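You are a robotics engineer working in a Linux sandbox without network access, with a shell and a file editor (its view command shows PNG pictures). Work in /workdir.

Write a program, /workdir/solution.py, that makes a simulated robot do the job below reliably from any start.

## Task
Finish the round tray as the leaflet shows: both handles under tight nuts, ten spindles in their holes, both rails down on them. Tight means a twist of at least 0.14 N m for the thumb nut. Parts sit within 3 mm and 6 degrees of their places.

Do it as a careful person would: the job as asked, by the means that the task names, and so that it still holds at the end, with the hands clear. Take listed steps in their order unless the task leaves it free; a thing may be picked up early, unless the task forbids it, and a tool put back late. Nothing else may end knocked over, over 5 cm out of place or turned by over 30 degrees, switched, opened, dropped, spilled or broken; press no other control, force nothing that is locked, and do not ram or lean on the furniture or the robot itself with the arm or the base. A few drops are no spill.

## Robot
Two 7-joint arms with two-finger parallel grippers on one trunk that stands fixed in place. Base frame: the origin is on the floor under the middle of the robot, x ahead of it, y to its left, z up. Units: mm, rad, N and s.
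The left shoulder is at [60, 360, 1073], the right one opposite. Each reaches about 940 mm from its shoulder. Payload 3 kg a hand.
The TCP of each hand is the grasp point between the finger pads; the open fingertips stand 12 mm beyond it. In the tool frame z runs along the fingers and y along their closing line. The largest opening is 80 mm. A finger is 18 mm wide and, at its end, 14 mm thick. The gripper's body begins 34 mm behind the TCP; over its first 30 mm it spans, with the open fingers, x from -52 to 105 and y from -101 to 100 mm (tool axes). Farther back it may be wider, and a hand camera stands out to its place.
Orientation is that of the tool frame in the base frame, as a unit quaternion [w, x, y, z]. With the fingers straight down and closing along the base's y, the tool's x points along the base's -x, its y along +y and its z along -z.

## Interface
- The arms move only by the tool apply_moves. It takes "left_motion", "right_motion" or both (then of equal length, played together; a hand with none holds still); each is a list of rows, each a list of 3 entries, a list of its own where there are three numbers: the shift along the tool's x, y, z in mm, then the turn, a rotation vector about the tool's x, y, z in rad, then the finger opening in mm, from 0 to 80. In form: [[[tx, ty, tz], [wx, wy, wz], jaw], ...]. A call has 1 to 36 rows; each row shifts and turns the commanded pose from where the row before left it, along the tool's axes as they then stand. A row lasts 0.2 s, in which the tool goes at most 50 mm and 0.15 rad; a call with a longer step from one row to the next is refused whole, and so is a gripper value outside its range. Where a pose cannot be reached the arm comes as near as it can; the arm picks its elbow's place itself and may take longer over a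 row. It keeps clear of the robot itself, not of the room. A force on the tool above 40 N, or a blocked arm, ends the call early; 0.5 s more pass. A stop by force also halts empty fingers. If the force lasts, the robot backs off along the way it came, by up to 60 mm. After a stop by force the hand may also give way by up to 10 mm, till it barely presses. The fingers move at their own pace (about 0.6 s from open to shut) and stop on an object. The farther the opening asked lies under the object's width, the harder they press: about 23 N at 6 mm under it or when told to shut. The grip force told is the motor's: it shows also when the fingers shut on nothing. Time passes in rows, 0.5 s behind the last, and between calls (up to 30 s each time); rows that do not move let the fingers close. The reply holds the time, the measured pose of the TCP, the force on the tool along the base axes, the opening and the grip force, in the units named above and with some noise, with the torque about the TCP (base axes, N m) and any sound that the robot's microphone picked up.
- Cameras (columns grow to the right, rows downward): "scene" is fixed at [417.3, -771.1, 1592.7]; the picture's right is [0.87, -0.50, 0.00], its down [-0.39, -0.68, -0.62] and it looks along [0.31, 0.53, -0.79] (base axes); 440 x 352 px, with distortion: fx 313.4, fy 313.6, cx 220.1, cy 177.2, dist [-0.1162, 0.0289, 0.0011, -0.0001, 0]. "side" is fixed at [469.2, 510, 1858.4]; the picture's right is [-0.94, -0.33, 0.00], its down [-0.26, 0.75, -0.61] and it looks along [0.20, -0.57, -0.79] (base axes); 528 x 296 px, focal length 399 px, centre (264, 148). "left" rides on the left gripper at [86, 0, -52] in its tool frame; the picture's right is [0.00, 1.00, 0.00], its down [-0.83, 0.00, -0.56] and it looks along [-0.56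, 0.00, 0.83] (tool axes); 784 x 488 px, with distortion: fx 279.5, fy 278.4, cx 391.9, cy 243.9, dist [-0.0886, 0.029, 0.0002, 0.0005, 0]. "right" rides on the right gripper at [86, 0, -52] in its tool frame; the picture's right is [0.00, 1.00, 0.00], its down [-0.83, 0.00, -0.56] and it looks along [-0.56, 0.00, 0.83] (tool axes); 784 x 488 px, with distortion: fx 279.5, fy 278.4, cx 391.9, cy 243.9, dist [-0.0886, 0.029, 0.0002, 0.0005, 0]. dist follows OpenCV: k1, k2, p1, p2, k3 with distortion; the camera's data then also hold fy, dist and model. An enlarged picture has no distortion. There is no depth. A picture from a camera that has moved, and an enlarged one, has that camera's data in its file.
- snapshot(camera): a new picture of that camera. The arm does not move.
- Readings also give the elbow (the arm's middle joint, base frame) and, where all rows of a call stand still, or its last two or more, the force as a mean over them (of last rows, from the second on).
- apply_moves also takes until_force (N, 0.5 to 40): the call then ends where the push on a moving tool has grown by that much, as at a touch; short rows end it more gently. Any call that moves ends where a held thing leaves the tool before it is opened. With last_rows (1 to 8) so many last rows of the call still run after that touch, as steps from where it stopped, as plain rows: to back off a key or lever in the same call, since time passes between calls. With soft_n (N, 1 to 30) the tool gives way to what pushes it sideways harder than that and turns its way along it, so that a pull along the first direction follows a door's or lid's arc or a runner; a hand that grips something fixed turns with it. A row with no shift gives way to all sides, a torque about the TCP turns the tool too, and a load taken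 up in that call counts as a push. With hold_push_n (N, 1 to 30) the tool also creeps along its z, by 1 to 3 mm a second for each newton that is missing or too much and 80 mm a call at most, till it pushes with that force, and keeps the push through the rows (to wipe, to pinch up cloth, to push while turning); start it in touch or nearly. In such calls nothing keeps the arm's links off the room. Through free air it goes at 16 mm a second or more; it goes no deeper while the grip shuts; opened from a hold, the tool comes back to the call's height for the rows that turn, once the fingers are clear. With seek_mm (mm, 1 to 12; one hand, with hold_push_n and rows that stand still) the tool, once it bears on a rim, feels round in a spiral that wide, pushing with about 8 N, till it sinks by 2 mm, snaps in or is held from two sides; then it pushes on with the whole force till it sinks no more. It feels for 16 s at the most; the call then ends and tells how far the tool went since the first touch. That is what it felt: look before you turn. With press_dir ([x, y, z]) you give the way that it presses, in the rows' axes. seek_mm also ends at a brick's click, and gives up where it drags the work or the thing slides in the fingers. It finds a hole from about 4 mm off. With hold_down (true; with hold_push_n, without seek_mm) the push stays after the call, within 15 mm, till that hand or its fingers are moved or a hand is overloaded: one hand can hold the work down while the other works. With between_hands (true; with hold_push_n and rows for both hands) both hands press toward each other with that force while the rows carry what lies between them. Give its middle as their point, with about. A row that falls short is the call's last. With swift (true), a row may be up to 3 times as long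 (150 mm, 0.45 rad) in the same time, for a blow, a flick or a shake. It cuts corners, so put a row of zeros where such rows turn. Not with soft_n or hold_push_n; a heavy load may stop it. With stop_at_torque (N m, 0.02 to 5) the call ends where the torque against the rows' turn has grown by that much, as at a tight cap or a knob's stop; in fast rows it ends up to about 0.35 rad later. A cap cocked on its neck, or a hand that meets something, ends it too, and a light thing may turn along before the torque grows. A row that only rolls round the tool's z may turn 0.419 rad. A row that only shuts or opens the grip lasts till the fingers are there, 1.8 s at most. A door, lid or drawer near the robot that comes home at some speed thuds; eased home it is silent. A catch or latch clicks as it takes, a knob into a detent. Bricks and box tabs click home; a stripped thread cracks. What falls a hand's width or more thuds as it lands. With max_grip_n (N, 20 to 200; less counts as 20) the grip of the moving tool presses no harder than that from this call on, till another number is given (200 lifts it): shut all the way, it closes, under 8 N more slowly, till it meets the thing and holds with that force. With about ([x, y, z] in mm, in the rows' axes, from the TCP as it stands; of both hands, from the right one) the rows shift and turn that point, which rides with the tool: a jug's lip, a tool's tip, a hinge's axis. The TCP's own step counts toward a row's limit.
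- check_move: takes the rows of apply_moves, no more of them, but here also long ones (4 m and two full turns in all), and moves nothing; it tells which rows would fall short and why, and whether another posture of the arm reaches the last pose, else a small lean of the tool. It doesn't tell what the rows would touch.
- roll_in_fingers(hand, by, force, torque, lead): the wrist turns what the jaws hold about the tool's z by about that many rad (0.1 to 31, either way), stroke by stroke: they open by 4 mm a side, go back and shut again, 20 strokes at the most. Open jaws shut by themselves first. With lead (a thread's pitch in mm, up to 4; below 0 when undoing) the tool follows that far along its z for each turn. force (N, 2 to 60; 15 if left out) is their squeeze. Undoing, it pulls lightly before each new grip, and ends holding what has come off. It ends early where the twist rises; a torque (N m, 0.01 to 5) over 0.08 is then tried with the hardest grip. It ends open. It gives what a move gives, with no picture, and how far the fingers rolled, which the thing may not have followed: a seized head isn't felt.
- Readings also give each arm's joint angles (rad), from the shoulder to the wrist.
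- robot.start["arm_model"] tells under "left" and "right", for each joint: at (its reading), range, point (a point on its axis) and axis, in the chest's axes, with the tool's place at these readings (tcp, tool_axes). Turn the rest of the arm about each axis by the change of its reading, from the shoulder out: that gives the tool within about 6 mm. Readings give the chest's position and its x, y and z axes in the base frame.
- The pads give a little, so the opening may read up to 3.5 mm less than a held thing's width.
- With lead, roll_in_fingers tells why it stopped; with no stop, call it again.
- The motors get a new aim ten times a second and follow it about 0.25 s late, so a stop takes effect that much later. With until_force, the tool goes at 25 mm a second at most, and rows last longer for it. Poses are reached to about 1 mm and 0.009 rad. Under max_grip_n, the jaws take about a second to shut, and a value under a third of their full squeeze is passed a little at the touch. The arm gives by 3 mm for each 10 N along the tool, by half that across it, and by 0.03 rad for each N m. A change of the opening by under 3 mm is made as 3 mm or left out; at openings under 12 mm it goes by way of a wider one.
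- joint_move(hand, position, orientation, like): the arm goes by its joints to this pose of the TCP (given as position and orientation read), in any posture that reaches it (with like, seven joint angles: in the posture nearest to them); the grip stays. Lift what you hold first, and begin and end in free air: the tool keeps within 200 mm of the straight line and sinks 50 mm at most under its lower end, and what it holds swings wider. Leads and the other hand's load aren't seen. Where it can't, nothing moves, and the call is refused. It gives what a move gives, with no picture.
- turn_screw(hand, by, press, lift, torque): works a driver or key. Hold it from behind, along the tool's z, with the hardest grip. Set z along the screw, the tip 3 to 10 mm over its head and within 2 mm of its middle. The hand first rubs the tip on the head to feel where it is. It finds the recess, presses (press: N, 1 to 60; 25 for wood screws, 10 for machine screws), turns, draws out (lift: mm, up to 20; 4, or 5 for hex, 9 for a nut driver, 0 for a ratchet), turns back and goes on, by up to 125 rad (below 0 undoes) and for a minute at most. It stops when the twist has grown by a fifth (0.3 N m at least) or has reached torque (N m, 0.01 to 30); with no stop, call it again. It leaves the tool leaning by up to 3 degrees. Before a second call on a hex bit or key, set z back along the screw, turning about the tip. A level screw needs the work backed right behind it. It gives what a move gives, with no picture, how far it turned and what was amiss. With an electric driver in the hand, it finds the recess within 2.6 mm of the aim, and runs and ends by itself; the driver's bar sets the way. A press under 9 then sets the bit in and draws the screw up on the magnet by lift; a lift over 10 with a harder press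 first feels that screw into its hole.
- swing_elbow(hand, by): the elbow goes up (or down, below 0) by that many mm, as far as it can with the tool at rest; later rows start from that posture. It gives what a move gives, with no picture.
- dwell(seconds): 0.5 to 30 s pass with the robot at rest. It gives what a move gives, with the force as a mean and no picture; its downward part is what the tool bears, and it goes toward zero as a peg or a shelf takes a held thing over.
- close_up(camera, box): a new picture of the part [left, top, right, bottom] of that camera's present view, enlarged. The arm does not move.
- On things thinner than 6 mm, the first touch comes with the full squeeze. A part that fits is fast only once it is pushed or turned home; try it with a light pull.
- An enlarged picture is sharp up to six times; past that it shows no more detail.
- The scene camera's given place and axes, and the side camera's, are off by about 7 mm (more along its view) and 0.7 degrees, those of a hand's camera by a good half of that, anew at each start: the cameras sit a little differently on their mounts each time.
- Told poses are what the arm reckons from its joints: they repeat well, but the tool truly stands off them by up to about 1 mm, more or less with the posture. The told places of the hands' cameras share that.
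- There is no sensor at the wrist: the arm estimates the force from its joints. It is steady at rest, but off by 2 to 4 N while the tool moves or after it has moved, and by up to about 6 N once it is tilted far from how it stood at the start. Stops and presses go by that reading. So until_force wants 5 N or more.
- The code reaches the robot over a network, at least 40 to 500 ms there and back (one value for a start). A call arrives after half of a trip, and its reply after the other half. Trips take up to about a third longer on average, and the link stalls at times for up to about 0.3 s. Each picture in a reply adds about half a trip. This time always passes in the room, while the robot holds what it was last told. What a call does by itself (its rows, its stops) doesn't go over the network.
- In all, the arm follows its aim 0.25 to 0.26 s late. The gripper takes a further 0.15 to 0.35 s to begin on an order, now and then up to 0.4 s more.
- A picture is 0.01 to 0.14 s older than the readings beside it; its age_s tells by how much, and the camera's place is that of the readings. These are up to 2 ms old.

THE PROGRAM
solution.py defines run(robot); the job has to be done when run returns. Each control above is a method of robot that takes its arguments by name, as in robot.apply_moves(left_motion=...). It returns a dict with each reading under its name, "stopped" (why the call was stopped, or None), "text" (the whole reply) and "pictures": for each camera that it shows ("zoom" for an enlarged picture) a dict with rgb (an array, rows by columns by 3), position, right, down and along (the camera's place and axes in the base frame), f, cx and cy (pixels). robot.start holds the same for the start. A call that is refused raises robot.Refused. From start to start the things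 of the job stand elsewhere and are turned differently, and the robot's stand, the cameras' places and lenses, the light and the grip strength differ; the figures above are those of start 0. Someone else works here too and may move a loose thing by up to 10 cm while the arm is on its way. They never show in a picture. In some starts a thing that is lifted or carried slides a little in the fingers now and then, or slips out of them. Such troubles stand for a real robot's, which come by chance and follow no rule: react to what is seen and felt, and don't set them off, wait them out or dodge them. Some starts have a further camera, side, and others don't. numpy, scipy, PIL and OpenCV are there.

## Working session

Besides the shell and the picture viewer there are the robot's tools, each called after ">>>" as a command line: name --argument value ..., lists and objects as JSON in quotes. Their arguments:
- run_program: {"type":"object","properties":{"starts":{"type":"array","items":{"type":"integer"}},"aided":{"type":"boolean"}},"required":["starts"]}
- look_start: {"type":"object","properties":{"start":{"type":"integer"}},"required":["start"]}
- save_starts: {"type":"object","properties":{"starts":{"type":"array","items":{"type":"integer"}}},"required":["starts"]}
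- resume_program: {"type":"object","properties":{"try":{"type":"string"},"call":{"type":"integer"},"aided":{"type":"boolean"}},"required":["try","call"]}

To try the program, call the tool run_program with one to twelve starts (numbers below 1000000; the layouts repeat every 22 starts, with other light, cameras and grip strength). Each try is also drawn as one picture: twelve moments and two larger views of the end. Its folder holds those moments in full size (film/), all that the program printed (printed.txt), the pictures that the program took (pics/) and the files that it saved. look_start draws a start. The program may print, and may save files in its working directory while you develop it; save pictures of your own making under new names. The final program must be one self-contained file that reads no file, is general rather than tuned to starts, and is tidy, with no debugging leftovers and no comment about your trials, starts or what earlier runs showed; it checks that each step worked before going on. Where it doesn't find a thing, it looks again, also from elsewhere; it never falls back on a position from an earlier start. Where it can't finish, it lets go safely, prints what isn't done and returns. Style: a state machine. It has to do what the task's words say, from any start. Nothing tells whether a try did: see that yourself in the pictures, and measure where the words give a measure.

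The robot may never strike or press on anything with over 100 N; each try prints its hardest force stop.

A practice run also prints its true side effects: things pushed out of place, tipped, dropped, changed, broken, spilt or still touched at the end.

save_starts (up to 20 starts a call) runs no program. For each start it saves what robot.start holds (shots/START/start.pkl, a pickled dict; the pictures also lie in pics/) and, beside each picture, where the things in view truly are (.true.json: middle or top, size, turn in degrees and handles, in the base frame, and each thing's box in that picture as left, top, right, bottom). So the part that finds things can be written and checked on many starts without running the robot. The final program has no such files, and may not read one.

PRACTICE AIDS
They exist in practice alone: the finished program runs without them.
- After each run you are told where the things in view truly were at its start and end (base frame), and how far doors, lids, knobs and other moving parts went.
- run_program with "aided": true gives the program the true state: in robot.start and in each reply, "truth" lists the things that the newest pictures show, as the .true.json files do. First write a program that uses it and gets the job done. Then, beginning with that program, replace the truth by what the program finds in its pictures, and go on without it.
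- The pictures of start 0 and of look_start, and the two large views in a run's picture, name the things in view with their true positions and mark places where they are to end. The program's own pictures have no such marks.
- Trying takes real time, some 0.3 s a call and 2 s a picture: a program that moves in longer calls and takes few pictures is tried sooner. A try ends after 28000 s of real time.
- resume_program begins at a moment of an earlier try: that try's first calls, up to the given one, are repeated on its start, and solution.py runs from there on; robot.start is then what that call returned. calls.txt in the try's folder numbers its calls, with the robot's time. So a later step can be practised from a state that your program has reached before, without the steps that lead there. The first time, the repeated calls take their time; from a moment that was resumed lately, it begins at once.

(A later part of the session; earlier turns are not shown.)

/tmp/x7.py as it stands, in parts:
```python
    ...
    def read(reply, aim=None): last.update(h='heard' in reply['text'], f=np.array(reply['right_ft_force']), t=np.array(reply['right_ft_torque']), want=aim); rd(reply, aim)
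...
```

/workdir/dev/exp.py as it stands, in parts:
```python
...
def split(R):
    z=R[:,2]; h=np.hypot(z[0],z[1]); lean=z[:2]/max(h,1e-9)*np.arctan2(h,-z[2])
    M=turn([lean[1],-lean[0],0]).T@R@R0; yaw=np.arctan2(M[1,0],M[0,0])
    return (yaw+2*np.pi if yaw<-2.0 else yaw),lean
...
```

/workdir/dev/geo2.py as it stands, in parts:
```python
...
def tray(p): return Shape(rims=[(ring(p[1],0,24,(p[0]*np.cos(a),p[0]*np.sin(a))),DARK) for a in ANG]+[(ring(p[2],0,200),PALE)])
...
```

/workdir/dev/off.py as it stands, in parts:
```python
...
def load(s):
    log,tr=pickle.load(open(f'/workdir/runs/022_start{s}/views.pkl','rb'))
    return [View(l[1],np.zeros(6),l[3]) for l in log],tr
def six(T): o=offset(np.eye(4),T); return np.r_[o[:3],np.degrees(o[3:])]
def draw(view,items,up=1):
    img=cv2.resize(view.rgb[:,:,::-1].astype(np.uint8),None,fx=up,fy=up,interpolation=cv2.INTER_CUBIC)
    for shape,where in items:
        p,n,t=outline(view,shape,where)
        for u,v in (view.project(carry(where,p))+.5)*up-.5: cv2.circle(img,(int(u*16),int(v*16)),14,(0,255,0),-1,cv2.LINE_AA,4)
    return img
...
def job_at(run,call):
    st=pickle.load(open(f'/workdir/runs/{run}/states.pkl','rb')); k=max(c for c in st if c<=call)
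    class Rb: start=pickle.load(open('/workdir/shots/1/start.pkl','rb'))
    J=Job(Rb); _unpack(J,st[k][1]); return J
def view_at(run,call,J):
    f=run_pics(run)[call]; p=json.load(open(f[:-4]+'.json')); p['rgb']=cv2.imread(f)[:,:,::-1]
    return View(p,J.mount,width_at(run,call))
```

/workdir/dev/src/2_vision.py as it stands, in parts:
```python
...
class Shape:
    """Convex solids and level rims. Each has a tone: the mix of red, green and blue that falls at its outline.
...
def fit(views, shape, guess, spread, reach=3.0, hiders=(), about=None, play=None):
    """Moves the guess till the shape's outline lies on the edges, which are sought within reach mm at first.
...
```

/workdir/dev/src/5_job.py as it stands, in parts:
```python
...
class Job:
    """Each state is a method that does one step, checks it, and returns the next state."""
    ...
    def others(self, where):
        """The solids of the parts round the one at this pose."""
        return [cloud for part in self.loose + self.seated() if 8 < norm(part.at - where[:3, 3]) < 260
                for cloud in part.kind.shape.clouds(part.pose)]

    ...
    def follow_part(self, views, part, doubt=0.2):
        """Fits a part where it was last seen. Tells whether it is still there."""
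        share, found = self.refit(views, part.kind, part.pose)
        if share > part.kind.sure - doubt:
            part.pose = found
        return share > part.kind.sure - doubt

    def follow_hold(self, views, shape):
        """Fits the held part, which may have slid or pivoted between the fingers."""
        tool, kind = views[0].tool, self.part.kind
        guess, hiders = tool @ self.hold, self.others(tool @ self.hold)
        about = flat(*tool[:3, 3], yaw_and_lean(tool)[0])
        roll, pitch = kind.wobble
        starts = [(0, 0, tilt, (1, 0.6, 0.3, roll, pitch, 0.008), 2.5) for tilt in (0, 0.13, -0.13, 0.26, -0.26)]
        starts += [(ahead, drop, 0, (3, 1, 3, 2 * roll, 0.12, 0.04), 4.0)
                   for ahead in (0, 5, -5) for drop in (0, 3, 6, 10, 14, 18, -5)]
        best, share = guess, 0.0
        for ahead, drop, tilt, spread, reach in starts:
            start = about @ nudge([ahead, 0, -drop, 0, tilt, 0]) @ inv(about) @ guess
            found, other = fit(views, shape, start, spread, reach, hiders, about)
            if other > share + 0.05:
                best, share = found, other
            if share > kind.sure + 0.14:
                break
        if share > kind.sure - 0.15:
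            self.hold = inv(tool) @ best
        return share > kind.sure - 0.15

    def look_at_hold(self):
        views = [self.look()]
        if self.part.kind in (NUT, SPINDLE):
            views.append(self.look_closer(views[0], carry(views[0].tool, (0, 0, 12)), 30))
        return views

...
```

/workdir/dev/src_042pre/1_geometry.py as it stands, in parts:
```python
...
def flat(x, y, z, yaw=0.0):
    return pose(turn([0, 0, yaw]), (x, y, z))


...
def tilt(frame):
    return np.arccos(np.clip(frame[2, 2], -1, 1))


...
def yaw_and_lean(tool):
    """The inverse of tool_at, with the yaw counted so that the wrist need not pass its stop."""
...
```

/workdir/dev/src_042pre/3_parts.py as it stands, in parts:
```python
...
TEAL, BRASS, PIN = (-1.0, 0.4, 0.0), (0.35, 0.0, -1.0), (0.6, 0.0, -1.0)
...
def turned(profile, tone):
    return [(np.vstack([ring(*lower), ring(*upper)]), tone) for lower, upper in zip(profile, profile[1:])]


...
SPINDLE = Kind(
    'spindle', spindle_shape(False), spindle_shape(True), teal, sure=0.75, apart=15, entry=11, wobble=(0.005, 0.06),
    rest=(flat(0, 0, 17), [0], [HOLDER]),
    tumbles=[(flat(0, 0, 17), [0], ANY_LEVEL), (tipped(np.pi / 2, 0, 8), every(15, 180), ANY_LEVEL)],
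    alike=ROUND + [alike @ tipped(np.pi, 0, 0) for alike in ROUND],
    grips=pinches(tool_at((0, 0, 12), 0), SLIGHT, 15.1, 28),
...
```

View /tmp/a.png

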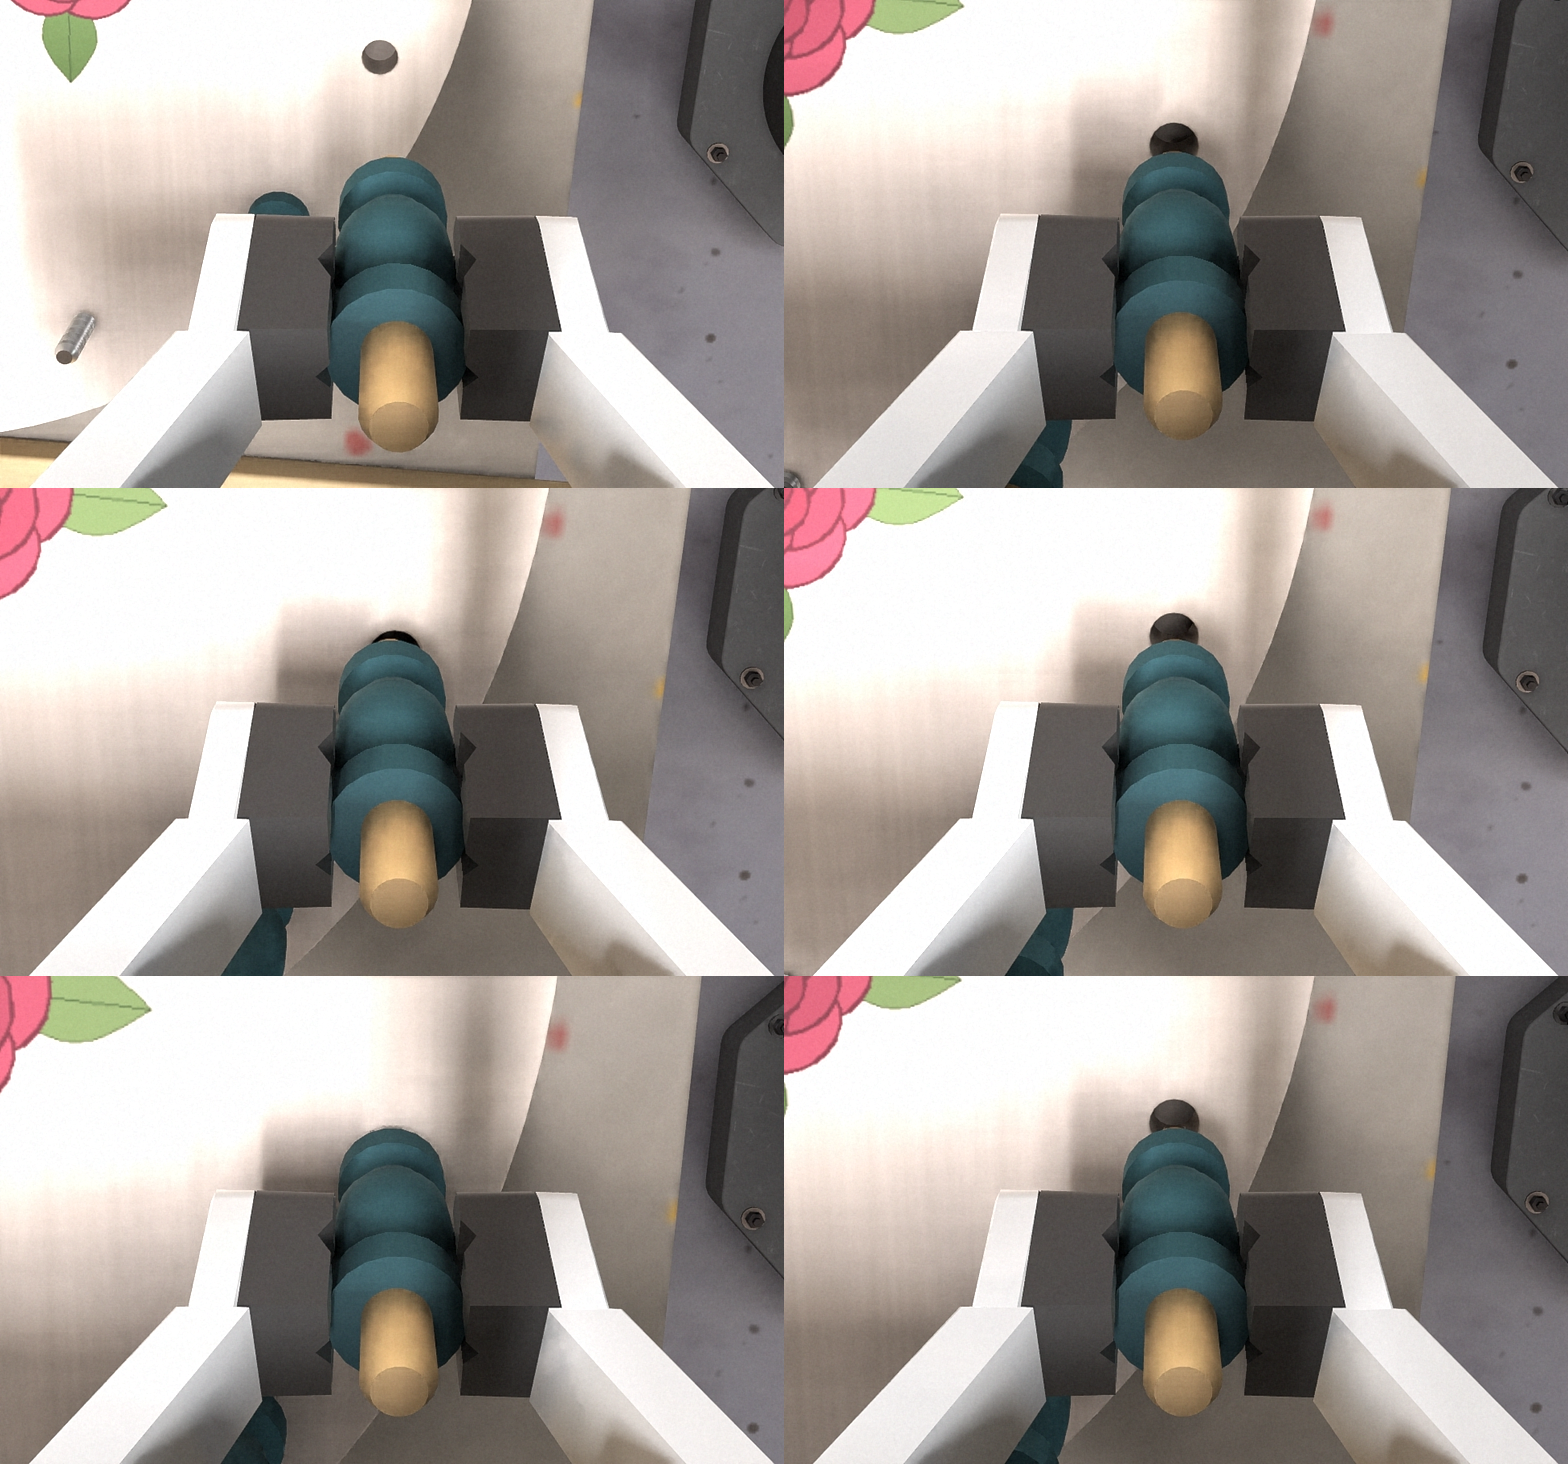

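```bash
cd /workdir; cat dev/off.py; cat dev/src/2_vision.py | sed -n 1,175p; awk '/#290 /,/== CHOOSE call 311/' runs/043_start36/debug.txt | grep -v "held v2 r4" | cut -c1-150
```

```text
import pickle,time,glob,sys
for f in ('1_geometry','2_vision','3_parts'): exec(open(f'/workdir/dev/src/{f}.py').read())
np.set_printoptions(precision=2,suppress=True,linewidth=220)
def load(s):
    log,tr=pickle.load(open(f'/workdir/runs/022_start{s}/views.pkl','rb'))
    return [View(l[1],np.zeros(6),l[3]) for l in log],tr
def six(T): o=offset(np.eye(4),T); return np.r_[o[:3],np.degrees(o[3:])]
def draw(view,items,up=1):
    img=cv2.resize(view.rgb[:,:,::-1].astype(np.uint8),None,fx=up,fy=up,interpolation=cv2.INTER_CUBIC)
    for shape,where in items:
        p,n,t=outline(view,shape,where)
        for u,v in (view.project(carry(where,p))+.5)*up-.5: cv2.circle(img,(int(u*16),int(v*16)),14,(0,255,0),-1,cv2.LINE_AA,4)
    return img
for f in ('4_arm','5_job'): exec(open(f'/workdir/dev/src/{f}.py').read())
import json,re,os
_d=open('/workdir/dev/debug.py').read(); exec(_d[_d.index('def _pack'):_d.index('_ff = Job')])
def run_pics(run):
    """call number -> picture file"""
    calls=[int(l.split()[0]) for l in open(f'/workdir/runs/{run}/calls.txt') if re.search('snapshot|close_up',l)]
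    files=sorted((f for f in glob.glob(f'/workdir/runs/{run}/pics/*.png') if not os.path.basename(f).startswith('000')),key=lambda f:int(os.path.basename(f).split('_')[0]))
    return dict(zip(calls[len(calls)-len(files):],files))
def width_at(run,call):
    w=80
    for l in open(f'/workdir/runs/{run}/debug.txt'):
        m=re.match(r'\s+#(\d+) .* w ([\d.]+)',l)
        if m and int(m[1])<call: w=float(m[2])
    return w
def job_at(run,call):
    st=pickle.load(open(f'/workdir/runs/{run}/states.pkl','rb')); k=max(c for c in st if c<=call)
    class Rb: start=pickle.load(open('/workdir/shots/1/start.pkl','rb'))
    J=Job(Rb); _unpack(J,st[k][1]); return J
def view_at(run,call,J):
    f=run_pics(run)[call]; p=json.load(open(f[:-4]+'.json')); p['rgb']=cv2.imread(f)[:,:,::-1]
    return View(p,J.mount,width_at(run,call))
# ---------------------------------------------------------------- seeing

CAMERA = pose(turn([0, -np.arcsin(0.5626), 0]) @ turn([0, 0, np.pi / 2]), (86.5, 0, -52.15))


class Shape:
    """Convex solids and level rims. Each has a tone: the mix of red, green and blue that falls at its outline.

    A solid with no tone only hides what is behind it."""

    def __init__(self, solids=(), rims=()):
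        self.solids, self.rims = list(solids), list(rims)

    def clouds(self, where):
        return [carry(where, cloud) for cloud, _ in self.solids]


def finger_clouds(opening):
    """The gripper's body and its fingers as convex solids in the tool's axes."""
    half, clouds = opening / 2, [block((-20, 21), (-80, 0, 80), (-33, -50))]
    for side in (1, -1):
        clouds.append(block((-10, 10), (side * (half - 0.3), side * (half + 15)), (-11, 11.5)))
        clouds.append(np.vstack([block((-10, 10), (side * (half + 6), side * (half + 16)), (-8,)),
                                 block((-12, 12), (side * (half + 12), side * (half + 28)), (-28, -45))]))
    return clouds


class View:
    """A picture of the hand camera. The mount tells how the camera truly sits, against its told place."""

    def __init__(self, picture, mount, opening):
        u, _, vt = np.linalg.svd(np.column_stack([picture[axis] for axis in ('right', 'down', 'along')]))
        self.told = pose(u @ vt, picture['position'])
        self.tool = self.told @ inv(CAMERA)
        self.focal = np.array([picture['f'], picture.get('fy', picture['f'])])
        self.centre = np.array([picture['cx'], picture['cy']])
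        self.dist = np.array(picture.get('dist', np.zeros(5)), float)
        self.rgb = np.asarray(picture['rgb'], np.float32)
        self.fingers = [carry(self.tool, cloud) for cloud in finger_clouds(opening)]
        self.remount(mount)

    def remount(self, mount):
        self.mount = mount
        self.inward = inv(self.told @ nudge(mount))

    def depth(self, points):
        return carry(self.inward, points)[..., 2]

    def project(self, points):
        inside = carry(self.inward, points)
        x, y = (np.clip(inside[..., k] / np.maximum(inside[..., 2], 1.0), -8, 8) for k in (0, 1))
        k1, k2, p1, p2, k3 = self.dist
        r2 = np.minimum(x * x + y * y, 4.0)
        gain = 1 + r2 * (k1 + r2 * (k2 + r2 * k3))
        bent = np.stack([x * gain + 2 * p1 * x * y + p2 * (r2 + 2 * x * x),
                         y * gain + 2 * p2 * x * y + p1 * (r2 + 2 * y * y)], -1)
        return bent * self.focal + self.centre

    def project_each(self, clouds):
        return np.split(self.project(np.vstack(clouds)), np.cumsum(list(map(len, clouds)))[:-1]) if clouds else []

    def clear_of(self, clouds, margin):
        """A mask that is 1 where none of the convex clouds shows, nor the picture's border."""
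        mask = np.zeros(self.rgb.shape[:2], np.uint8)
        mask[3:-3, 3:-3] = 1
        for pixels in self.project_each(clouds):
            cv2.fillConvexPoly(mask, cv2.convexHull((pixels * 16).astype(np.int32)), 0, shift=4)
        return cv2.erode(mask, np.ones((2 * margin + 1,) * 2, np.uint8))


def sample(image, pixels, way=cv2.INTER_LINEAR):
    pixels = np.atleast_2d(pixels[..., 0]).astype(np.float32), np.atleast_2d(pixels[..., 1]).astype(np.float32)
    return cv2.remap(image, *pixels, way, borderMode=cv2.BORDER_CONSTANT)


def lit(mask, pixels):
    return sample(mask, pixels, cv2.INTER_NEAREST)[0] > 0 if len(pixels) else np.zeros(0, bool)


def outline(view, shape, where, spacing=4.0):
    """The points of a shape that lie on its outline in a view, with the outline's normals and tones there."""
    clouds, pieces = shape.clouds(where), []
    beside = view.clear_of(clouds, 0)
    for (cloud, tone), pixels in zip(shape.solids, view.project_each(clouds)):
        if tone is None:
            continue
        order = cv2.convexHull(pixels.astype(np.float32), returnPoints=False).ravel()
        sides = pixels[np.roll(order, -1)] - pixels[order]
        lengths = np.maximum(norm(sides, axis=1), 1e-9)
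        ends = np.cumsum(lengths)
        marks = np.arange(spacing / 2, min(ends[-1], 4000), spacing)
        side = np.searchsorted(ends, marks)
        share = ((ends[side] - marks) / lengths[side])[:, None]
        points = cloud[order[side]] * share + cloud[np.roll(order, -1)[side]] * (1 - share)
        normals = sides[side, ::-1] * (1, -1) / lengths[side, None]
        outside = pixels[order[side]] + sides[side] * (1 - share) + 1.5 * normals
        pieces.append((points, normals, tone, lit(beside, outside)))
    if shape.rims:
        level = shape.rims[0][0][0, 2]
        bare = view.clear_of([c for (own, _), c in zip(shape.solids, clouds) if own[:, 2].min() > level - 0.5], 1)
    for loop, tone in shape.rims:
        pixels = view.project(carry(where, loop))
        along = np.roll(pixels, -1, 0) - np.roll(pixels, 1, 0)
        normals = along[:, ::-1] * (1, -1) / np.maximum(norm(along, axis=1), 1e-9)[:, None]
        pieces.append((loop, normals * np.sign(((pixels - pixels.mean(0)) * normals).sum()), tone, lit(bare, pixels)))
    return [np.vstack(column) for column in zip(*[(points[keep], normals[keep], np.tile(tone, (keep.sum(), 1)))
                                                  for points, normals, tone, keep in pieces])]


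def edges(view, pixels, normals, tones, reach):
    """How far along each normal the edge lies at which the tone falls, and whether there is one."""
    step = max(0.4, reach / 16)
    half = int(np.ceil(reach / step)) + 3
    offsets = np.arange(-half, half + 1) * step
    across = normals[:, ::-1] * (1, -1)
    lines = pixels[:, None] + offsets[None, :, None] * normals[:, None]
    last = np.array(view.rgb.shape[1::-1]) - 2.5
    colour = sum(sample(view.rgb, np.clip(lines + shift * across[:, None], 1.5, last), cv2.INTER_CUBIC)
                 for shift in (-1, 0, 1)) / 3
    level = (colour * tones[:, None]).sum(2)
    fall = (level[:, :-4] + level[:, 1:-3] - level[:, 3:-1] - level[:, 4:]) / (6 * step)
    offsets = offsets[2:-2]
    peak = (fall[:, 1:-1] >= fall[:, :-2]) & (fall[:, 1:-1] > fall[:, 2:])
    merit = peak * fall[:, 1:-1] * (1 - 0.5 * (offsets[1:-1] / (reach + step)) ** 2)
    best, rows = merit.argmax(1) + 1, np.arange(len(pixels))
    before, top, after = (fall[rows, best + k] for k in (-1, 0, 1))
    between = np.clip(0.5 * (before - after) / np.minimum(before - 2 * top + after, -1e-6), -1, 1)
    return offsets[best] + step * between, merit.max(1) > 0.6 + 0.012 * colour.mean(2).max(1)


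def fit(views, shape, guess, spread, reach=3.0, hiders=(), about=None, play=None):
    """Moves the guess till the shape's outline lies on the edges, which are sought within reach mm at first.

    The spread tells how far it may shift along and turn about the axes of the pose about (else: level axes).
    With play, the views' mount is moved too. Returns the pose and the share of the outline that is borne out."""
    about = flat(*guess[:3, 3]) if about is None else about
    local = inv(about) @ guess
    spread = np.maximum(np.concatenate([spread, () if play is None else play]), 1e-6)
    change, share, mount = np.zeros(len(spread)), 0.0, views[0].mount
    masks = [view.clear_of([*view.fingers, *hiders], 2) for view in views]

    def placed(values):
        if play is not None:
            for view in views:
                view.remount(mount + values[6:])
        return about @ nudge(values[:6]) @ local

    def misses(values):
        where = placed(values)
        return np.concatenate([(view.project(carry(where, points)) * normals).sum(1) - edge
                               for view, points, normals, edge in seen])

    for span in [*np.geomspace(reach, 0.6, 6), 0.6]:
        where, seen, found, width = placed(change), [], [], []
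        for view, mask in zip(views, masks):
            points, normals, tones = outline(view, shape, where)
            pixels, depths = view.project(carry(where, points)), view.depth(carry(where, points))
            keep = lit(mask, pixels) & (depths > 20)
            if keep.sum() >= 6:
                band = max(span * view.focal[0] / np.median(depths[keep]), 1.5)
                offsets, clear = edges(view, pixels[keep], normals[keep], tones[keep], band)
                seen.append((view, points[keep], normals[keep], (pixels * normals).sum(1)[keep] + offsets))
                found.append(clear)
                width.append(np.full(len(clear), band))
        if not seen:
            return guess, 0.0
        found, width, miss = np.concatenate(found), np.concatenate(width), misses(change)
        slope = np.column_stack([(misses(change + 1e-4 * unit) - miss) / 1e-4 for unit in np.eye(len(change))])
        step = np.zeros(len(change))
        for softness in (1.0, 0.5, 0.3, 0.3):
            weight = found / (1 + ((miss + slope @ step) / (softness * width)) ** 2) ** 2 / (0.8 * width) ** 2
            step = np.linalg.solve(slope.T @ (slope * weight[:, None]) + np.diag(spread ** -2.0),
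                                   -slope.T @ (weight * miss) - change / spread ** 2)
        change = change + step
        share = float(np.mean(found & (abs(miss + slope @ step) < 0.6 * width)))
  #290 t440 apply n5 [ 615.4 -206.9  800.2] y1.59 [ 0.   -0.38] f [ 1.9  0.3 -1.8] w 14.8 g26  
  #291 t442 apply n5 [ 615.3 -206.8  808.7] y1.59 [ 0.   -0.38] f [ 2.2 -0.5 -2.1] w 14.8 g26  
  #292 snapshot
  #293 close_up
     fit spindle-held v2 r2.5 0.88 [ 615.8 -209.4  799.8] d [-0.  0. -0.  0.  0.  0.]
     fit spindle-held v2 r2.5 0.61 [ 615.9 -211.3  800.3] d [ 0.1 -0.8 -0.  -0.7 -0.1  0. ]
     fit spindle-held v2 r2.5 0.87 [ 615.8 -209.4  799.9] d [ 0.  -1.2  0.3 -7.2 -0.1  0. ]
     fit spindle-held v2 r2.5 0.64 [ 616.  -211.1  800.3] d [ 0.2  0.5 -0.6  6.3  0.1 -0. ]
     fit spindle-held v2 r2.5 0.64 [ 615.6 -207.2  799.6] d [-0.1 -0.1  0.2 -5.9 -0.   0. ]
     fit tray v1 r2.0 0.98 [ 750.8 -256.3  760.3] d [-0.1  0.4 -0.6  0.  -0.  -0.1]
       marks 1.00
     fit tray v1 r2.0 1.00 [ 615.6 -209.4  760.3] d [-0.1 -0.   0.  -0.  -0.  -0. ]
  #294 t445 apply n5 [ 615.9 -205.5  800.8] y1.58 [ 0.01 -0.39] f [ 2.  -2.4  1.7] w 14.8 g26  
  #295 t448 apply n11 [ 615.5 -205.5  791.2] y1.58 [ 0.   -0.38] f [ 1.7  0.3 -0.1] w 14.8 g26 STOP stopped in row 11 (right hand): the force on the t
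  #296 snapshot
  #297 close_up
     fit spindle-held v2 r2.5 1.00 [ 615.8 -208.6  782.3] d [ 0.  -0.4  0.1 -1.7 -0.   0. ]
  #298 t450 apply n5 [ 615.3 -205.2  799.7] y1.58 [ 0.   -0.38] f [ 2.   0.6 -2.4] w 14.8 g26  
  #299 t452 apply n5 [ 614.8 -205.9  809.7] y1.58 [ 0.01 -0.35] f [ 1.2  0.  -1.4] w 14.8 g26  
  #300 snapshot
  #301 close_up
     fit spindle-held v2 r2.5 0.82 [ 615.5 -208.6  800.4] d [-0.   0.  -0.  -0.1 -0.   0. ]
     fit spindle-held v2 r2.5 0.64 [ 615.7 -210.6  801. ] d [ 0.2 -0.8  0.  -1.2 -0.1  0. ]
     fit spindle-held v2 r2.5 0.81 [ 615.5 -208.6  800.5] d [ 0.  -1.2  0.3 -7.3 -0.1  0. ]
     fit spindle-held v2 r2.5 0.61 [ 615.9 -210.3  801. ] d [ 0.3  0.5 -0.5  5.5  0.1 -0. ]
     fit spindle-held v2 r2.5 0.71 [ 615.3 -206.2  800.2] d [-0.2  0.   0.2 -5.3  0.   0. ]
     fit tray v1 r2.0 0.99 [ 750.7 -255.9  760.1] d [-0.   0.4 -0.8 -0.   0.  -0.2]
       marks 1.00
     fit tray v1 r2.0 1.00 [ 615.7 -208.3  760.1] d [-0.1  0.1  0.  -0.   0.  -0. ]
  #302 t454 apply n4 [ 616.1 -210.6  804.6] y1.58 [ 0.   -0.26] f [ 0.8  0.4 -0.1] w 14.8 g26  
  #303 t457 apply n11 [ 615.7 -210.2  792.2] y1.58 [ 0.   -0.26] f [1.1 0.9 0.5] w 14.8 g26  
  #304 t460 apply n18 [ 615.9 -209.9  790.8] y1.58 [ 0.   -0.26] f [1.4 1.2 0.3] w 14.8 g26 STOP stopped in row 10 (right hand): the force on the tool
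  #305 snapshot
  #306 close_up
     fit spindle-held v2 r2.5 1.00 [ 616.3 -208.5  777.4] d [ 0.1 -0.   0.   0.3  0.  -0. ]
  #307 t462 apply n2 [ 616.  -209.9  790.8] y1.58 [ 0.   -0.26] f [1.3 1.2 0.2] w 14.8 g27  
  #308 t463 apply n2 [ 616.  -209.9  790.8] y1.58 [ 0.   -0.26] f [1.4 1.1 0.3] w 27.7   
== CHECK call 308 t463 cpu54 near spindle 2 try1
  #309 t465 apply n4 [ 616.  -210.7  810.5] y1.58 [ 0.   -0.26] f [ 1.4  0.7 -1.7] w 27.7   
  #310 t466 apply n5 [ 616.  -210.3  835.6] y1.58 [ 0.   -0.26] f [ 0.6  0.  -1.6] w 27.7   
  #311 snapshot
     fit tray v1 r3.0 0.91 [ 751.1 -256.4  760.5] d [ 0.5 -0.6 -0.4 -0.   0.  -0.1]
       marks 0.88
     fit spindle v1 r4.0 0.97 [ 616.4 -208.8  777.5] d [ 0.1 -0.   0.1  0.1 -0.   0. ]
== CHOOSE call 311 t466 cpu54 near spindle 2 try0
```

```bash
cd /workdir; cat > /tmp/h1.py <<'E'
exec(open('/workdir/dev/off.py').read())
def shape2():
    half = [(8, 0), (7.7, 4.6), (5.0, 10.2), (8, 12), (8, 17)]
    pin = [(4, 17), (4, 26.4), (2.85, 28)]
    return Shape(turned(half, TEAL) + turned([(r, -z) for r, z in half], TEAL) + turned(pin, PIN)+ turned([(r, -z) for r, z in pin], PIN))
S2=shape2(); run='043_start36'
for S in (SPINDLE.held,S2):
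    J=job_at(run,116); ims=[]
    for c in (119,122,126,130,134,138,146,200+5,292,300):
        V=[view_at(run,c,J),view_at(run,c+1,J)]; ok=J.follow_hold(V,S); T=V[0].tool@J.hold
        print(c,ok,six(J.hold), '%.2f'%fit(V,S,T,np.zeros(6),1.0)[1])
        if c in (119,122,130): ims.append(draw(V[1],[(S,T)])[:,200:580])
    cv2.imwrite('/tmp/a%d.png'%(S is S2),np.hstack(ims))
cv2.imwrite('/tmp/a.png',np.vstack([cv2.imread('/tmp/a0.png'),cv2.imread('/tmp/a1.png')]))
E
python3 /tmp/h1.py
```

```text
119 True [ -4.56   0.11  10.81   0.02 159.27  -0.11] 0.97
122 True [ -3.57  -0.05  11.26   0.01 157.63  -0.07] 0.84
126 True [ -0.14  -0.27   8.68   0.04 154.15   0.03] 0.92
130 True [ -0.12  -0.25   8.71   0.04 154.14   0.03] 0.97
134 True [ -0.08  -0.23   8.72   0.03 154.49   0.05] 0.99
138 True [ -0.15  -0.23   8.73   0.03 154.28   0.05] 0.99
146 True [  0.15  -0.26   8.81   0.02 155.48   0.07] 0.94
205 True [  0.23  -0.23   8.81   0.02 156.23   0.06] 0.93
292 True [  0.3   -0.21   8.79   0.02 157.1    0.07] 0.96
300 True [  0.72  -0.21   8.87   0.03 158.77   0.06] 0.85
119 True [ -4.54   0.02  10.81   0.06 159.22  -0.34] 0.98
122 True [ -3.71  -0.04  11.28   0.03 158.23  -0.19] 0.90
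126 True [ -3.86  -0.07  11.21   0.05 158.28  -0.22] 0.91
130 True [ -3.84  -0.04  11.28   0.04 158.21  -0.2 ] 0.89
134 True [ -3.85  -0.02  11.33   0.04 158.31  -0.15] 0.94
138 True [ -3.91  -0.03  11.35   0.04 158.21  -0.15] 0.86
146 True [ -3.59  -0.07  11.49   0.03 159.89  -0.09] 0.87
205 True [ -3.51  -0.06  11.54   0.03 160.96  -0.12] 0.93
292 True [ -3.54  -0.03  11.57   0.02 161.81  -0.1 ] 0.94
300 True [ -3.25  -0.02  11.71   0.03 163.79  -0.06] 0.95
```

View /tmp/a.png

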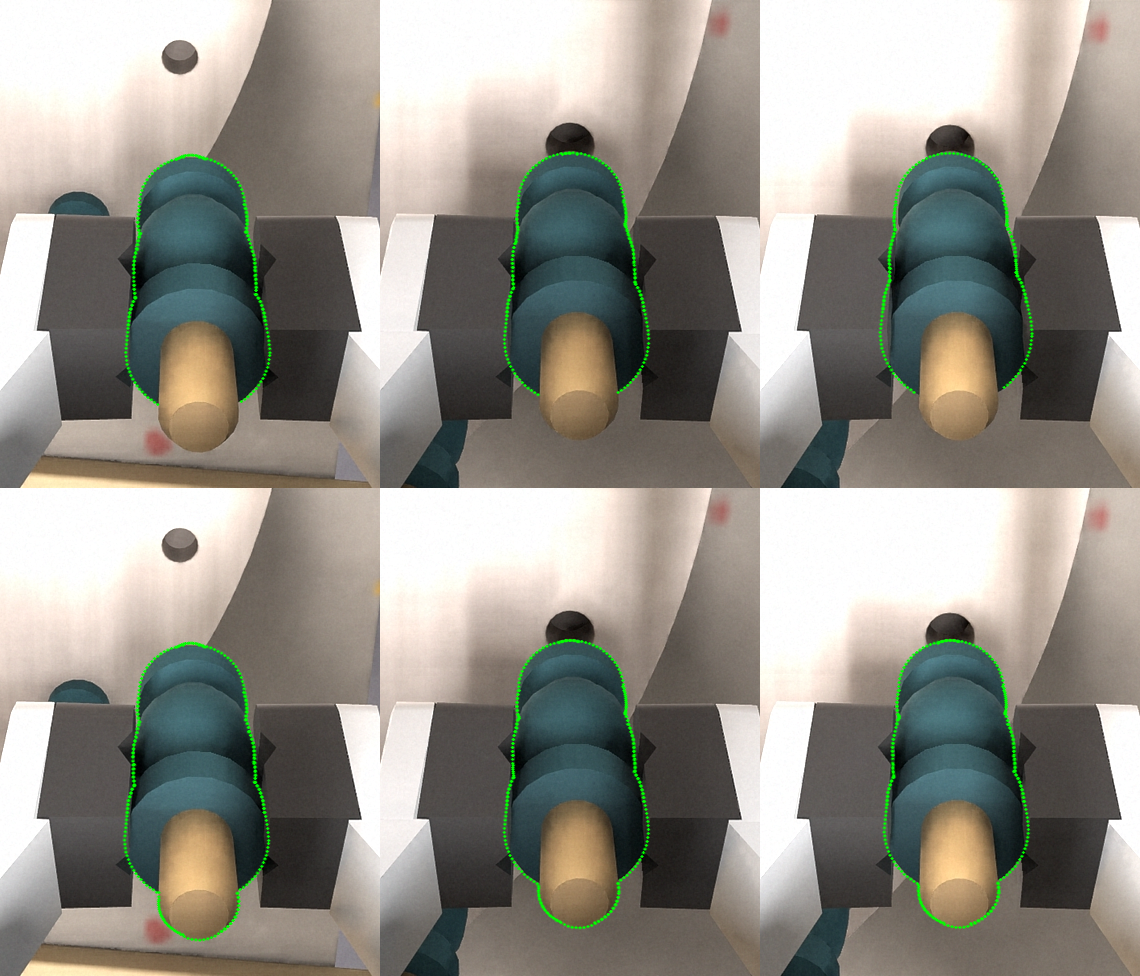

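```bash
cd /workdir; nproc; sed -n 175,231p dev/src/2_vision.py; cat > /tmp/h2.py <<'E'
exec(open('/workdir/dev/off.py').read())
cases=[]
for d in sorted(glob.glob('/workdir/runs/04[23]_*')):
    run=os.path.basename(d); L=open(d+'/debug.txt').read().split('== ')
    for k,b in enumerate(L):
        if b.startswith('PLACE') and 'spindle' in b.split('\n')[0] and k+1<len(L) and L[k+1].startswith('CHECK'):
            c0=int(b.split()[2]); looks=[int(m)-1 for m in re.findall(r'#(\d+) close_up',b)]
            J=job_at(run,c0); J2=job_at(run,int(L[k+1].split()[2]))
            stops=re.findall(r'#(\d+) t\d+ apply n\d+ \[([^\]]*)\].*STOP',b)
            z=float(stops[-1][1].split()[2])
            cases.append((run,c0,looks,z-J2.tray[2,3]-17))
pickle.dump(cases,open('/tmp/hcases.pkl','wb')); print(len(cases)); print(np.array([c[3] for c in cases]).round(1)); print([len(c[2]) for c in cases])
E
python3 /tmp/h2.py
```

```text
2
        share = float(np.mean(found & (abs(miss + slope @ step) < 0.6 * width)))
    return placed(change), share


class Cuts:
    """Level cuts through the room round a point, each telling how much the views show of a tint there.

    Where a known solid shows, the tint counts half."""

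    def __init__(self, views, tint, middle, half, pitch, known=()):
        self.pitch, self.made = pitch, {}
        steps = np.arange(-half, half + pitch, pitch)
        self.grid = np.stack(np.meshgrid(middle[0] + steps, middle[1] + steps, indexing='ij'), -1)
        self.sources = [(view, np.float32(tint(view.rgb) * (1 + view.clear_of(known, 1)) / 2),
                         view.clear_of(view.fingers, 3)) for view in views]

    def cut(self, z):
        z = 2 * round(z / 2)
        if z not in self.made:
            points = np.dstack([self.grid, np.full(self.grid.shape[:2], z)])
            total, weights = 0.0, 0.0
            for view, image, mask in self.sources:
                pixels, rays = view.project(points), points - view.told[:3, 3]
                steep = np.clip(-rays[..., 2] / norm(rays, axis=-1) - 0.45, 0, 0.3)
                weight = sample(mask, pixels, cv2.INTER_NEAREST) * steep
                total, weights = total + weight * sample(image, pixels), weights + weight
            self.made[z] = (total / np.maximum(weights, 0.15)).astype(np.float32)
        return self.made[z]

    def mean_at(self, points):
        """For each place of the grid, the mean tint at these points, whose x and y count from that place."""
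        size, total = len(self.grid), np.zeros(self.grid.shape[:2], np.float32)
        for x, y, z in points:
            i, j = round(x / self.pitch), round(y / self.pitch)
            total[max(-i, 0):size - max(i, 0), max(-j, 0):size - max(j, 0)] += \
                self.cut(z)[max(i, 0):size - max(-i, 0), max(j, 0):size - max(-j, 0)]
        return total / len(points)

    def shows(self, points):
        """The mean tint at these points."""
        cells = np.clip(((points[:, :2] - self.grid[0, 0]) / self.pitch).round().astype(int), 0, len(self.grid) - 1)
        return np.mean([self.cut(z)[i, j] for z, (i, j) in zip(points[:, 2], cells)])

    def matches(self, stencils, least, apart):
        """The places where a stencil fits, best first. A stencil is a pose, points within it and points round it."""
        best, which = np.zeros(self.grid.shape[:2], np.float32), np.zeros(self.grid.shape[:2], int)
        for index, (frame, within, around) in enumerate(stencils):
            score = self.mean_at(carry(frame, within)) - self.mean_at(carry(frame, around))
            which[score > best] = index
            best = np.maximum(best, score)
        smooth = cv2.GaussianBlur(best, (0, 0), 1.5) * (best > least)
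        while smooth.any():
            spot = np.unravel_index(smooth.argmax(), best.shape)
            yield flat(*self.grid[spot], 0) @ stencils[which[spot]][0], best[spot]
            smooth[norm(self.grid - self.grid[spot], axis=-1) < apart] = 0


112
[12.9 12.4 12.9 12.2 13.1 19.8 12.7 12.3 12.9 12.5 12.4 12.4 12.9 13.4 12.1 12.8 13.  12.6 12.4 11.3 11.7 12.7 12.2 12.5 13.1 12.6 12.8 11.7 12.1 13.  11.9 12.2 12.5 12.2 11.4 11.5 12.2 11.2 11.9 10.9 12.4 12.4 13.2
 11.7 13.  11.5 13.4 12.4 12.1 11.7 12.1 11.6 11.8 12.2 12.5 12.1 12.3 12.3 12.2 12.9 12.5 12.3 12.3 12.7 11.8 11.7 12.9 12.7 11.7 12.4 12.2 12.2 12.4 12.2 12.2 12.3 12.6 11.7 12.9 12.5 10.8 12.1 11.9 11.4 11.7 11.9
 12.2 12.1 11.6 11.7 12.1 12.8 12.3 11.9 13.2 11.6 13.7 12.4 12.8 12.1 11.8 11.7 12.5 12.9 12.  12.5 13.2 12.3 12.5 13.  12.  12.6]
[11, 5, 5, 3, 3, 3, 3, 7, 3, 3, 3, 3, 3, 3, 3, 3, 5, 3, 3, 5, 3, 3, 3, 5, 3, 3, 3, 3, 5, 3, 3, 3, 3, 3, 3, 3, 3, 3, 3, 3, 3, 3, 3, 3, 3, 3, 5, 3, 3, 3, 3, 5, 3, 3, 3, 3, 3, 3, 3, 3, 3, 3, 11, 3, 3, 3, 3, 3, 3, 3, 3, 3, 3, 3, 3, 3, 3, 3, 3, 3, 3, 3, 3, 3, 3, 3, 3, 3, 3, 3, 3, 3, 3, 3, 3, 3, 48, 3, 3, 3, 3, 3, 3, 3, 3, 3, 3, 3, 11, 3, 3, 3]
```

```bash
cd /workdir; cat > /tmp/h3.py <<'E'
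exec(open('/workdir/dev/off.py').read())
import inspect
src=open('/workdir/dev/src/2_vision.py').read(); src=src[src.index('def fit('):src.index('class Cuts')]
exec(src.replace('def fit(','def fit2(').replace('play=None)','play=None,fine=0.6)').replace('[*np.geomspace(reach, 0.6, 6), 0.6]','[*np.geomspace(reach, fine, 6), fine]'))
half = [(8, 0), (7.7, 4.6), (5.0, 10.2), (8, 12), (8, 17)]
pin = [(4, 17), (4, 26.4), (2.85, 28)]
S2=Shape(turned(half, TEAL) + turned([(r, -z) for r, z in half], TEAL) + turned(pin, PIN)+ turned([(r, -z) for r, z in pin], PIN))
cases=pickle.load(open('/tmp/hcases.pkl','rb')); R=[]
for run,c0,looks,z in cases:
    row=[z]
    for S in (SPINDLE.held,S2):
        J=job_at(run,c0)
        for c in looks[:2]:
            V=[view_at(run,c,J),view_at(run,c+1,J)]; J.follow_hold(V,S)
        tool=V[0].tool; T=tool@J.hold; row.append((tool-T)[2,3]); about=flat(*tool[:3,3],yaw_and_lean(tool)[0])
        if S is S2:
            for fine in (0.6,0.25):
                T2,sh=fit2(V,S,T,(3,0.6,3,.005,.06,.008),1.0,J.others(T),about,fine=fine); row+=[(tool-T2)[2,3],sh]
    row.append(norm(yaw_and_lean(tool)[1])); R.append(row)
    if len(looks)>3 or abs(row[-3]-z)>1.5: print(run,c0,len(looks),np.array(row))
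R=np.array(R); np.save('/tmp/h3.npy',R)
for k in (1,2,3,5): e=R[:,k]-R[:,0]; print(k,'mean %.2f sd %.2f mad %.2f max %.2f'%(e.mean(),e.std(),1.48*np.median(abs(e-np.median(e))),abs(e).max()))
E
time python3 /tmp/h3.py
```

```text
042_start45 538 11 [12.89 12.06 12.   11.9   1.   11.89  0.99  0.04]
042_start45 605 5 [12.42 11.77 11.76 11.91  0.94 12.04  0.93  0.37]
042_start45 639 5 [12.9  11.78 11.78 11.8   0.97 11.82  0.95  0.19]
042_start46 550 7 [12.27 12.2  12.26 12.63  0.98 12.67  0.96  0.13]
042_start47 517 5 [12.97 12.6  12.52 12.58  0.96 12.59  0.93  0.35]
042_start47 603 5 [11.32 11.45 11.33 11.24  1.   11.22  0.97  0.01]
042_start47 759 5 [12.47 12.09 12.01 11.9   0.99 11.87  0.98  0.01]
042_start48 598 5 [12.12 12.27 12.1  11.96  1.   11.89  1.    0.06]
042_start51 533 5 [13.4  12.82 12.81 13.17  0.94 13.12  0.88  0.36]
042_start51 715 5 [11.62 11.65 11.54 11.49  1.   11.5   0.98  0.01]
042_start52 726 11 [12.31 11.96 11.93 12.04  0.87 12.04  0.86  0.  ]
043_start36 116 48 [13.73 11.79 11.86 13.08  0.91 13.22  0.84  0.36]
043_start52 116 11 [12.53  8.37 12.1  12.6   0.9  12.81  0.78  0.45]
1 mean -0.31 sd 0.60 mad 0.34 max 4.16
2 mean -0.31 sd 0.49 mad 0.28 max 3.87
3 mean -0.28 sd 0.40 mad 0.33 max 2.44
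5 mean -0.28 sd 0.36 mad 0.34 max 1.25
real	1m3.284s
user	1m1.553s
sys	0m1.015s
```

```bash
cd /workdir; cat > /tmp/h4.py <<'E'
exec(open('/workdir/dev/off.py').read())
import sys
half = [(8, 0), (7.7, 4.6), (5.0, 10.2), (8, 12), (8, 17)]
pin = [(4, 17), (4, 26.4), (2.85, 28)]
mk=lambda lo:Shape(turned(half, TEAL) + turned([(r, -z) for r, z in half], TEAL) + turned(pin, PIN)+ turned([(r, -z) for r, z in pin], lo))
src=open('/workdir/dev/src/5_job.py').read(); a=src.index('    def follow_hold'); src='class X:\n'+src[a:src.index('    def look_at_hold')]
exec(src.replace('(1, 0.6, 0.3, roll','(SP[0], 0.6, SP[1], roll').replace("return share >","self.sh=share; return share >")); Job.follow_hold=X.follow_hold
cases=pickle.load(open('/tmp/hcases.pkl','rb'))
for name,S,SP in [('A',mk(PIN),(2,2)),('B',mk(None),(2,2)),('B',mk(None),(2,1)),('B',mk(None),(3,3))][int(sys.argv[1])::2]:
    R=[]
    for run,c0,looks,z in cases:
        J=job_at(run,c0); row=[z]; J2=job_at(run,looks[-1]+4)
        for c in looks[:2]+looks[-1:]:
            V=[view_at(run,c,J),view_at(run,c+1,J)]; J.follow_hold(V,S); tool=V[0].tool; T=tool@J.hold
            row+=[(tool-T)[2,3],J.sh]
        row+=[np.degrees(tilt(T)), norm((T-J2.tray@J.seat.place)[:2,3])]
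        R.append(row)
    R=np.array(R)
    print(name,SP)
    for k in (3,5): e=R[:,k]-R[:,0]; print('  ',k,'mean %.2f sd %.2f mad %.2f max %.2f'%(e.mean(),e.std(),1.48*np.median(abs(e-np.median(e))),abs(e).max()),'share min %.2f p10 %.2f'%(R[:,k+1].min(),np.percentile(R[:,k+1],10)), [(cases[i][0][4:],cases[i][1],round(e[i],1)) for i in np.where(abs(e)>1.3)[0]])
    print('   tilt',np.percentile(R[:,7],[50,90,100]),'off',np.percentile(R[:,8],[50,90,100]))
E
python3 /tmp/h4.py 0 > /tmp/o0 & python3 /tmp/h4.py 1 > /tmp/o1; wait; cat /tmp/o0 /tmp/o1
```

```text
A (2, 2)
   3 mean -0.31 sd 0.49 mad 0.32 max 3.91 share min 0.87 p10 0.93 [('start49', 857, np.float64(-3.9))]
   5 mean -0.36 sd 0.39 mad 0.30 max 2.16 share min 0.68 p10 0.73 [('start49', 857, np.float64(-2.2)), ('start36', 116, np.float64(-1.5))]
   tilt [0.3  0.78 1.55] off [0.36 0.66 1.21]
B (2, 1)
   3 mean -0.31 sd 0.35 mad 0.34 max 1.43 share min 0.85 p10 0.96 [('start36', 116, np.float64(-1.4))]
   5 mean -0.33 sd 0.35 mad 0.30 max 1.57 share min 0.82 p10 0.92 [('start36', 116, np.float64(-1.6))]
   tilt [0.28 0.6  1.58] off [0.37 0.66 1.27]
B (2, 2)
   3 mean -0.31 sd 0.35 mad 0.34 max 1.10 share min 0.84 p10 0.96 []
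   5 mean -0.34 sd 0.35 mad 0.30 max 1.45 share min 0.82 p10 0.91 [('start36', 116, np.float64(-1.4))]
   tilt [0.28 0.61 1.46] off [0.37 0.66 1.19]
B (3, 3)
   3 mean -0.31 sd 0.35 mad 0.31 max 1.10 share min 0.84 p10 0.96 []
   5 mean -0.34 sd 0.35 mad 0.29 max 1.45 share min 0.81 p10 0.92 [('start36', 116, np.float64(-1.5))]
   tilt [0.29 0.62 1.46] off [0.37 0.67 1.19]
```

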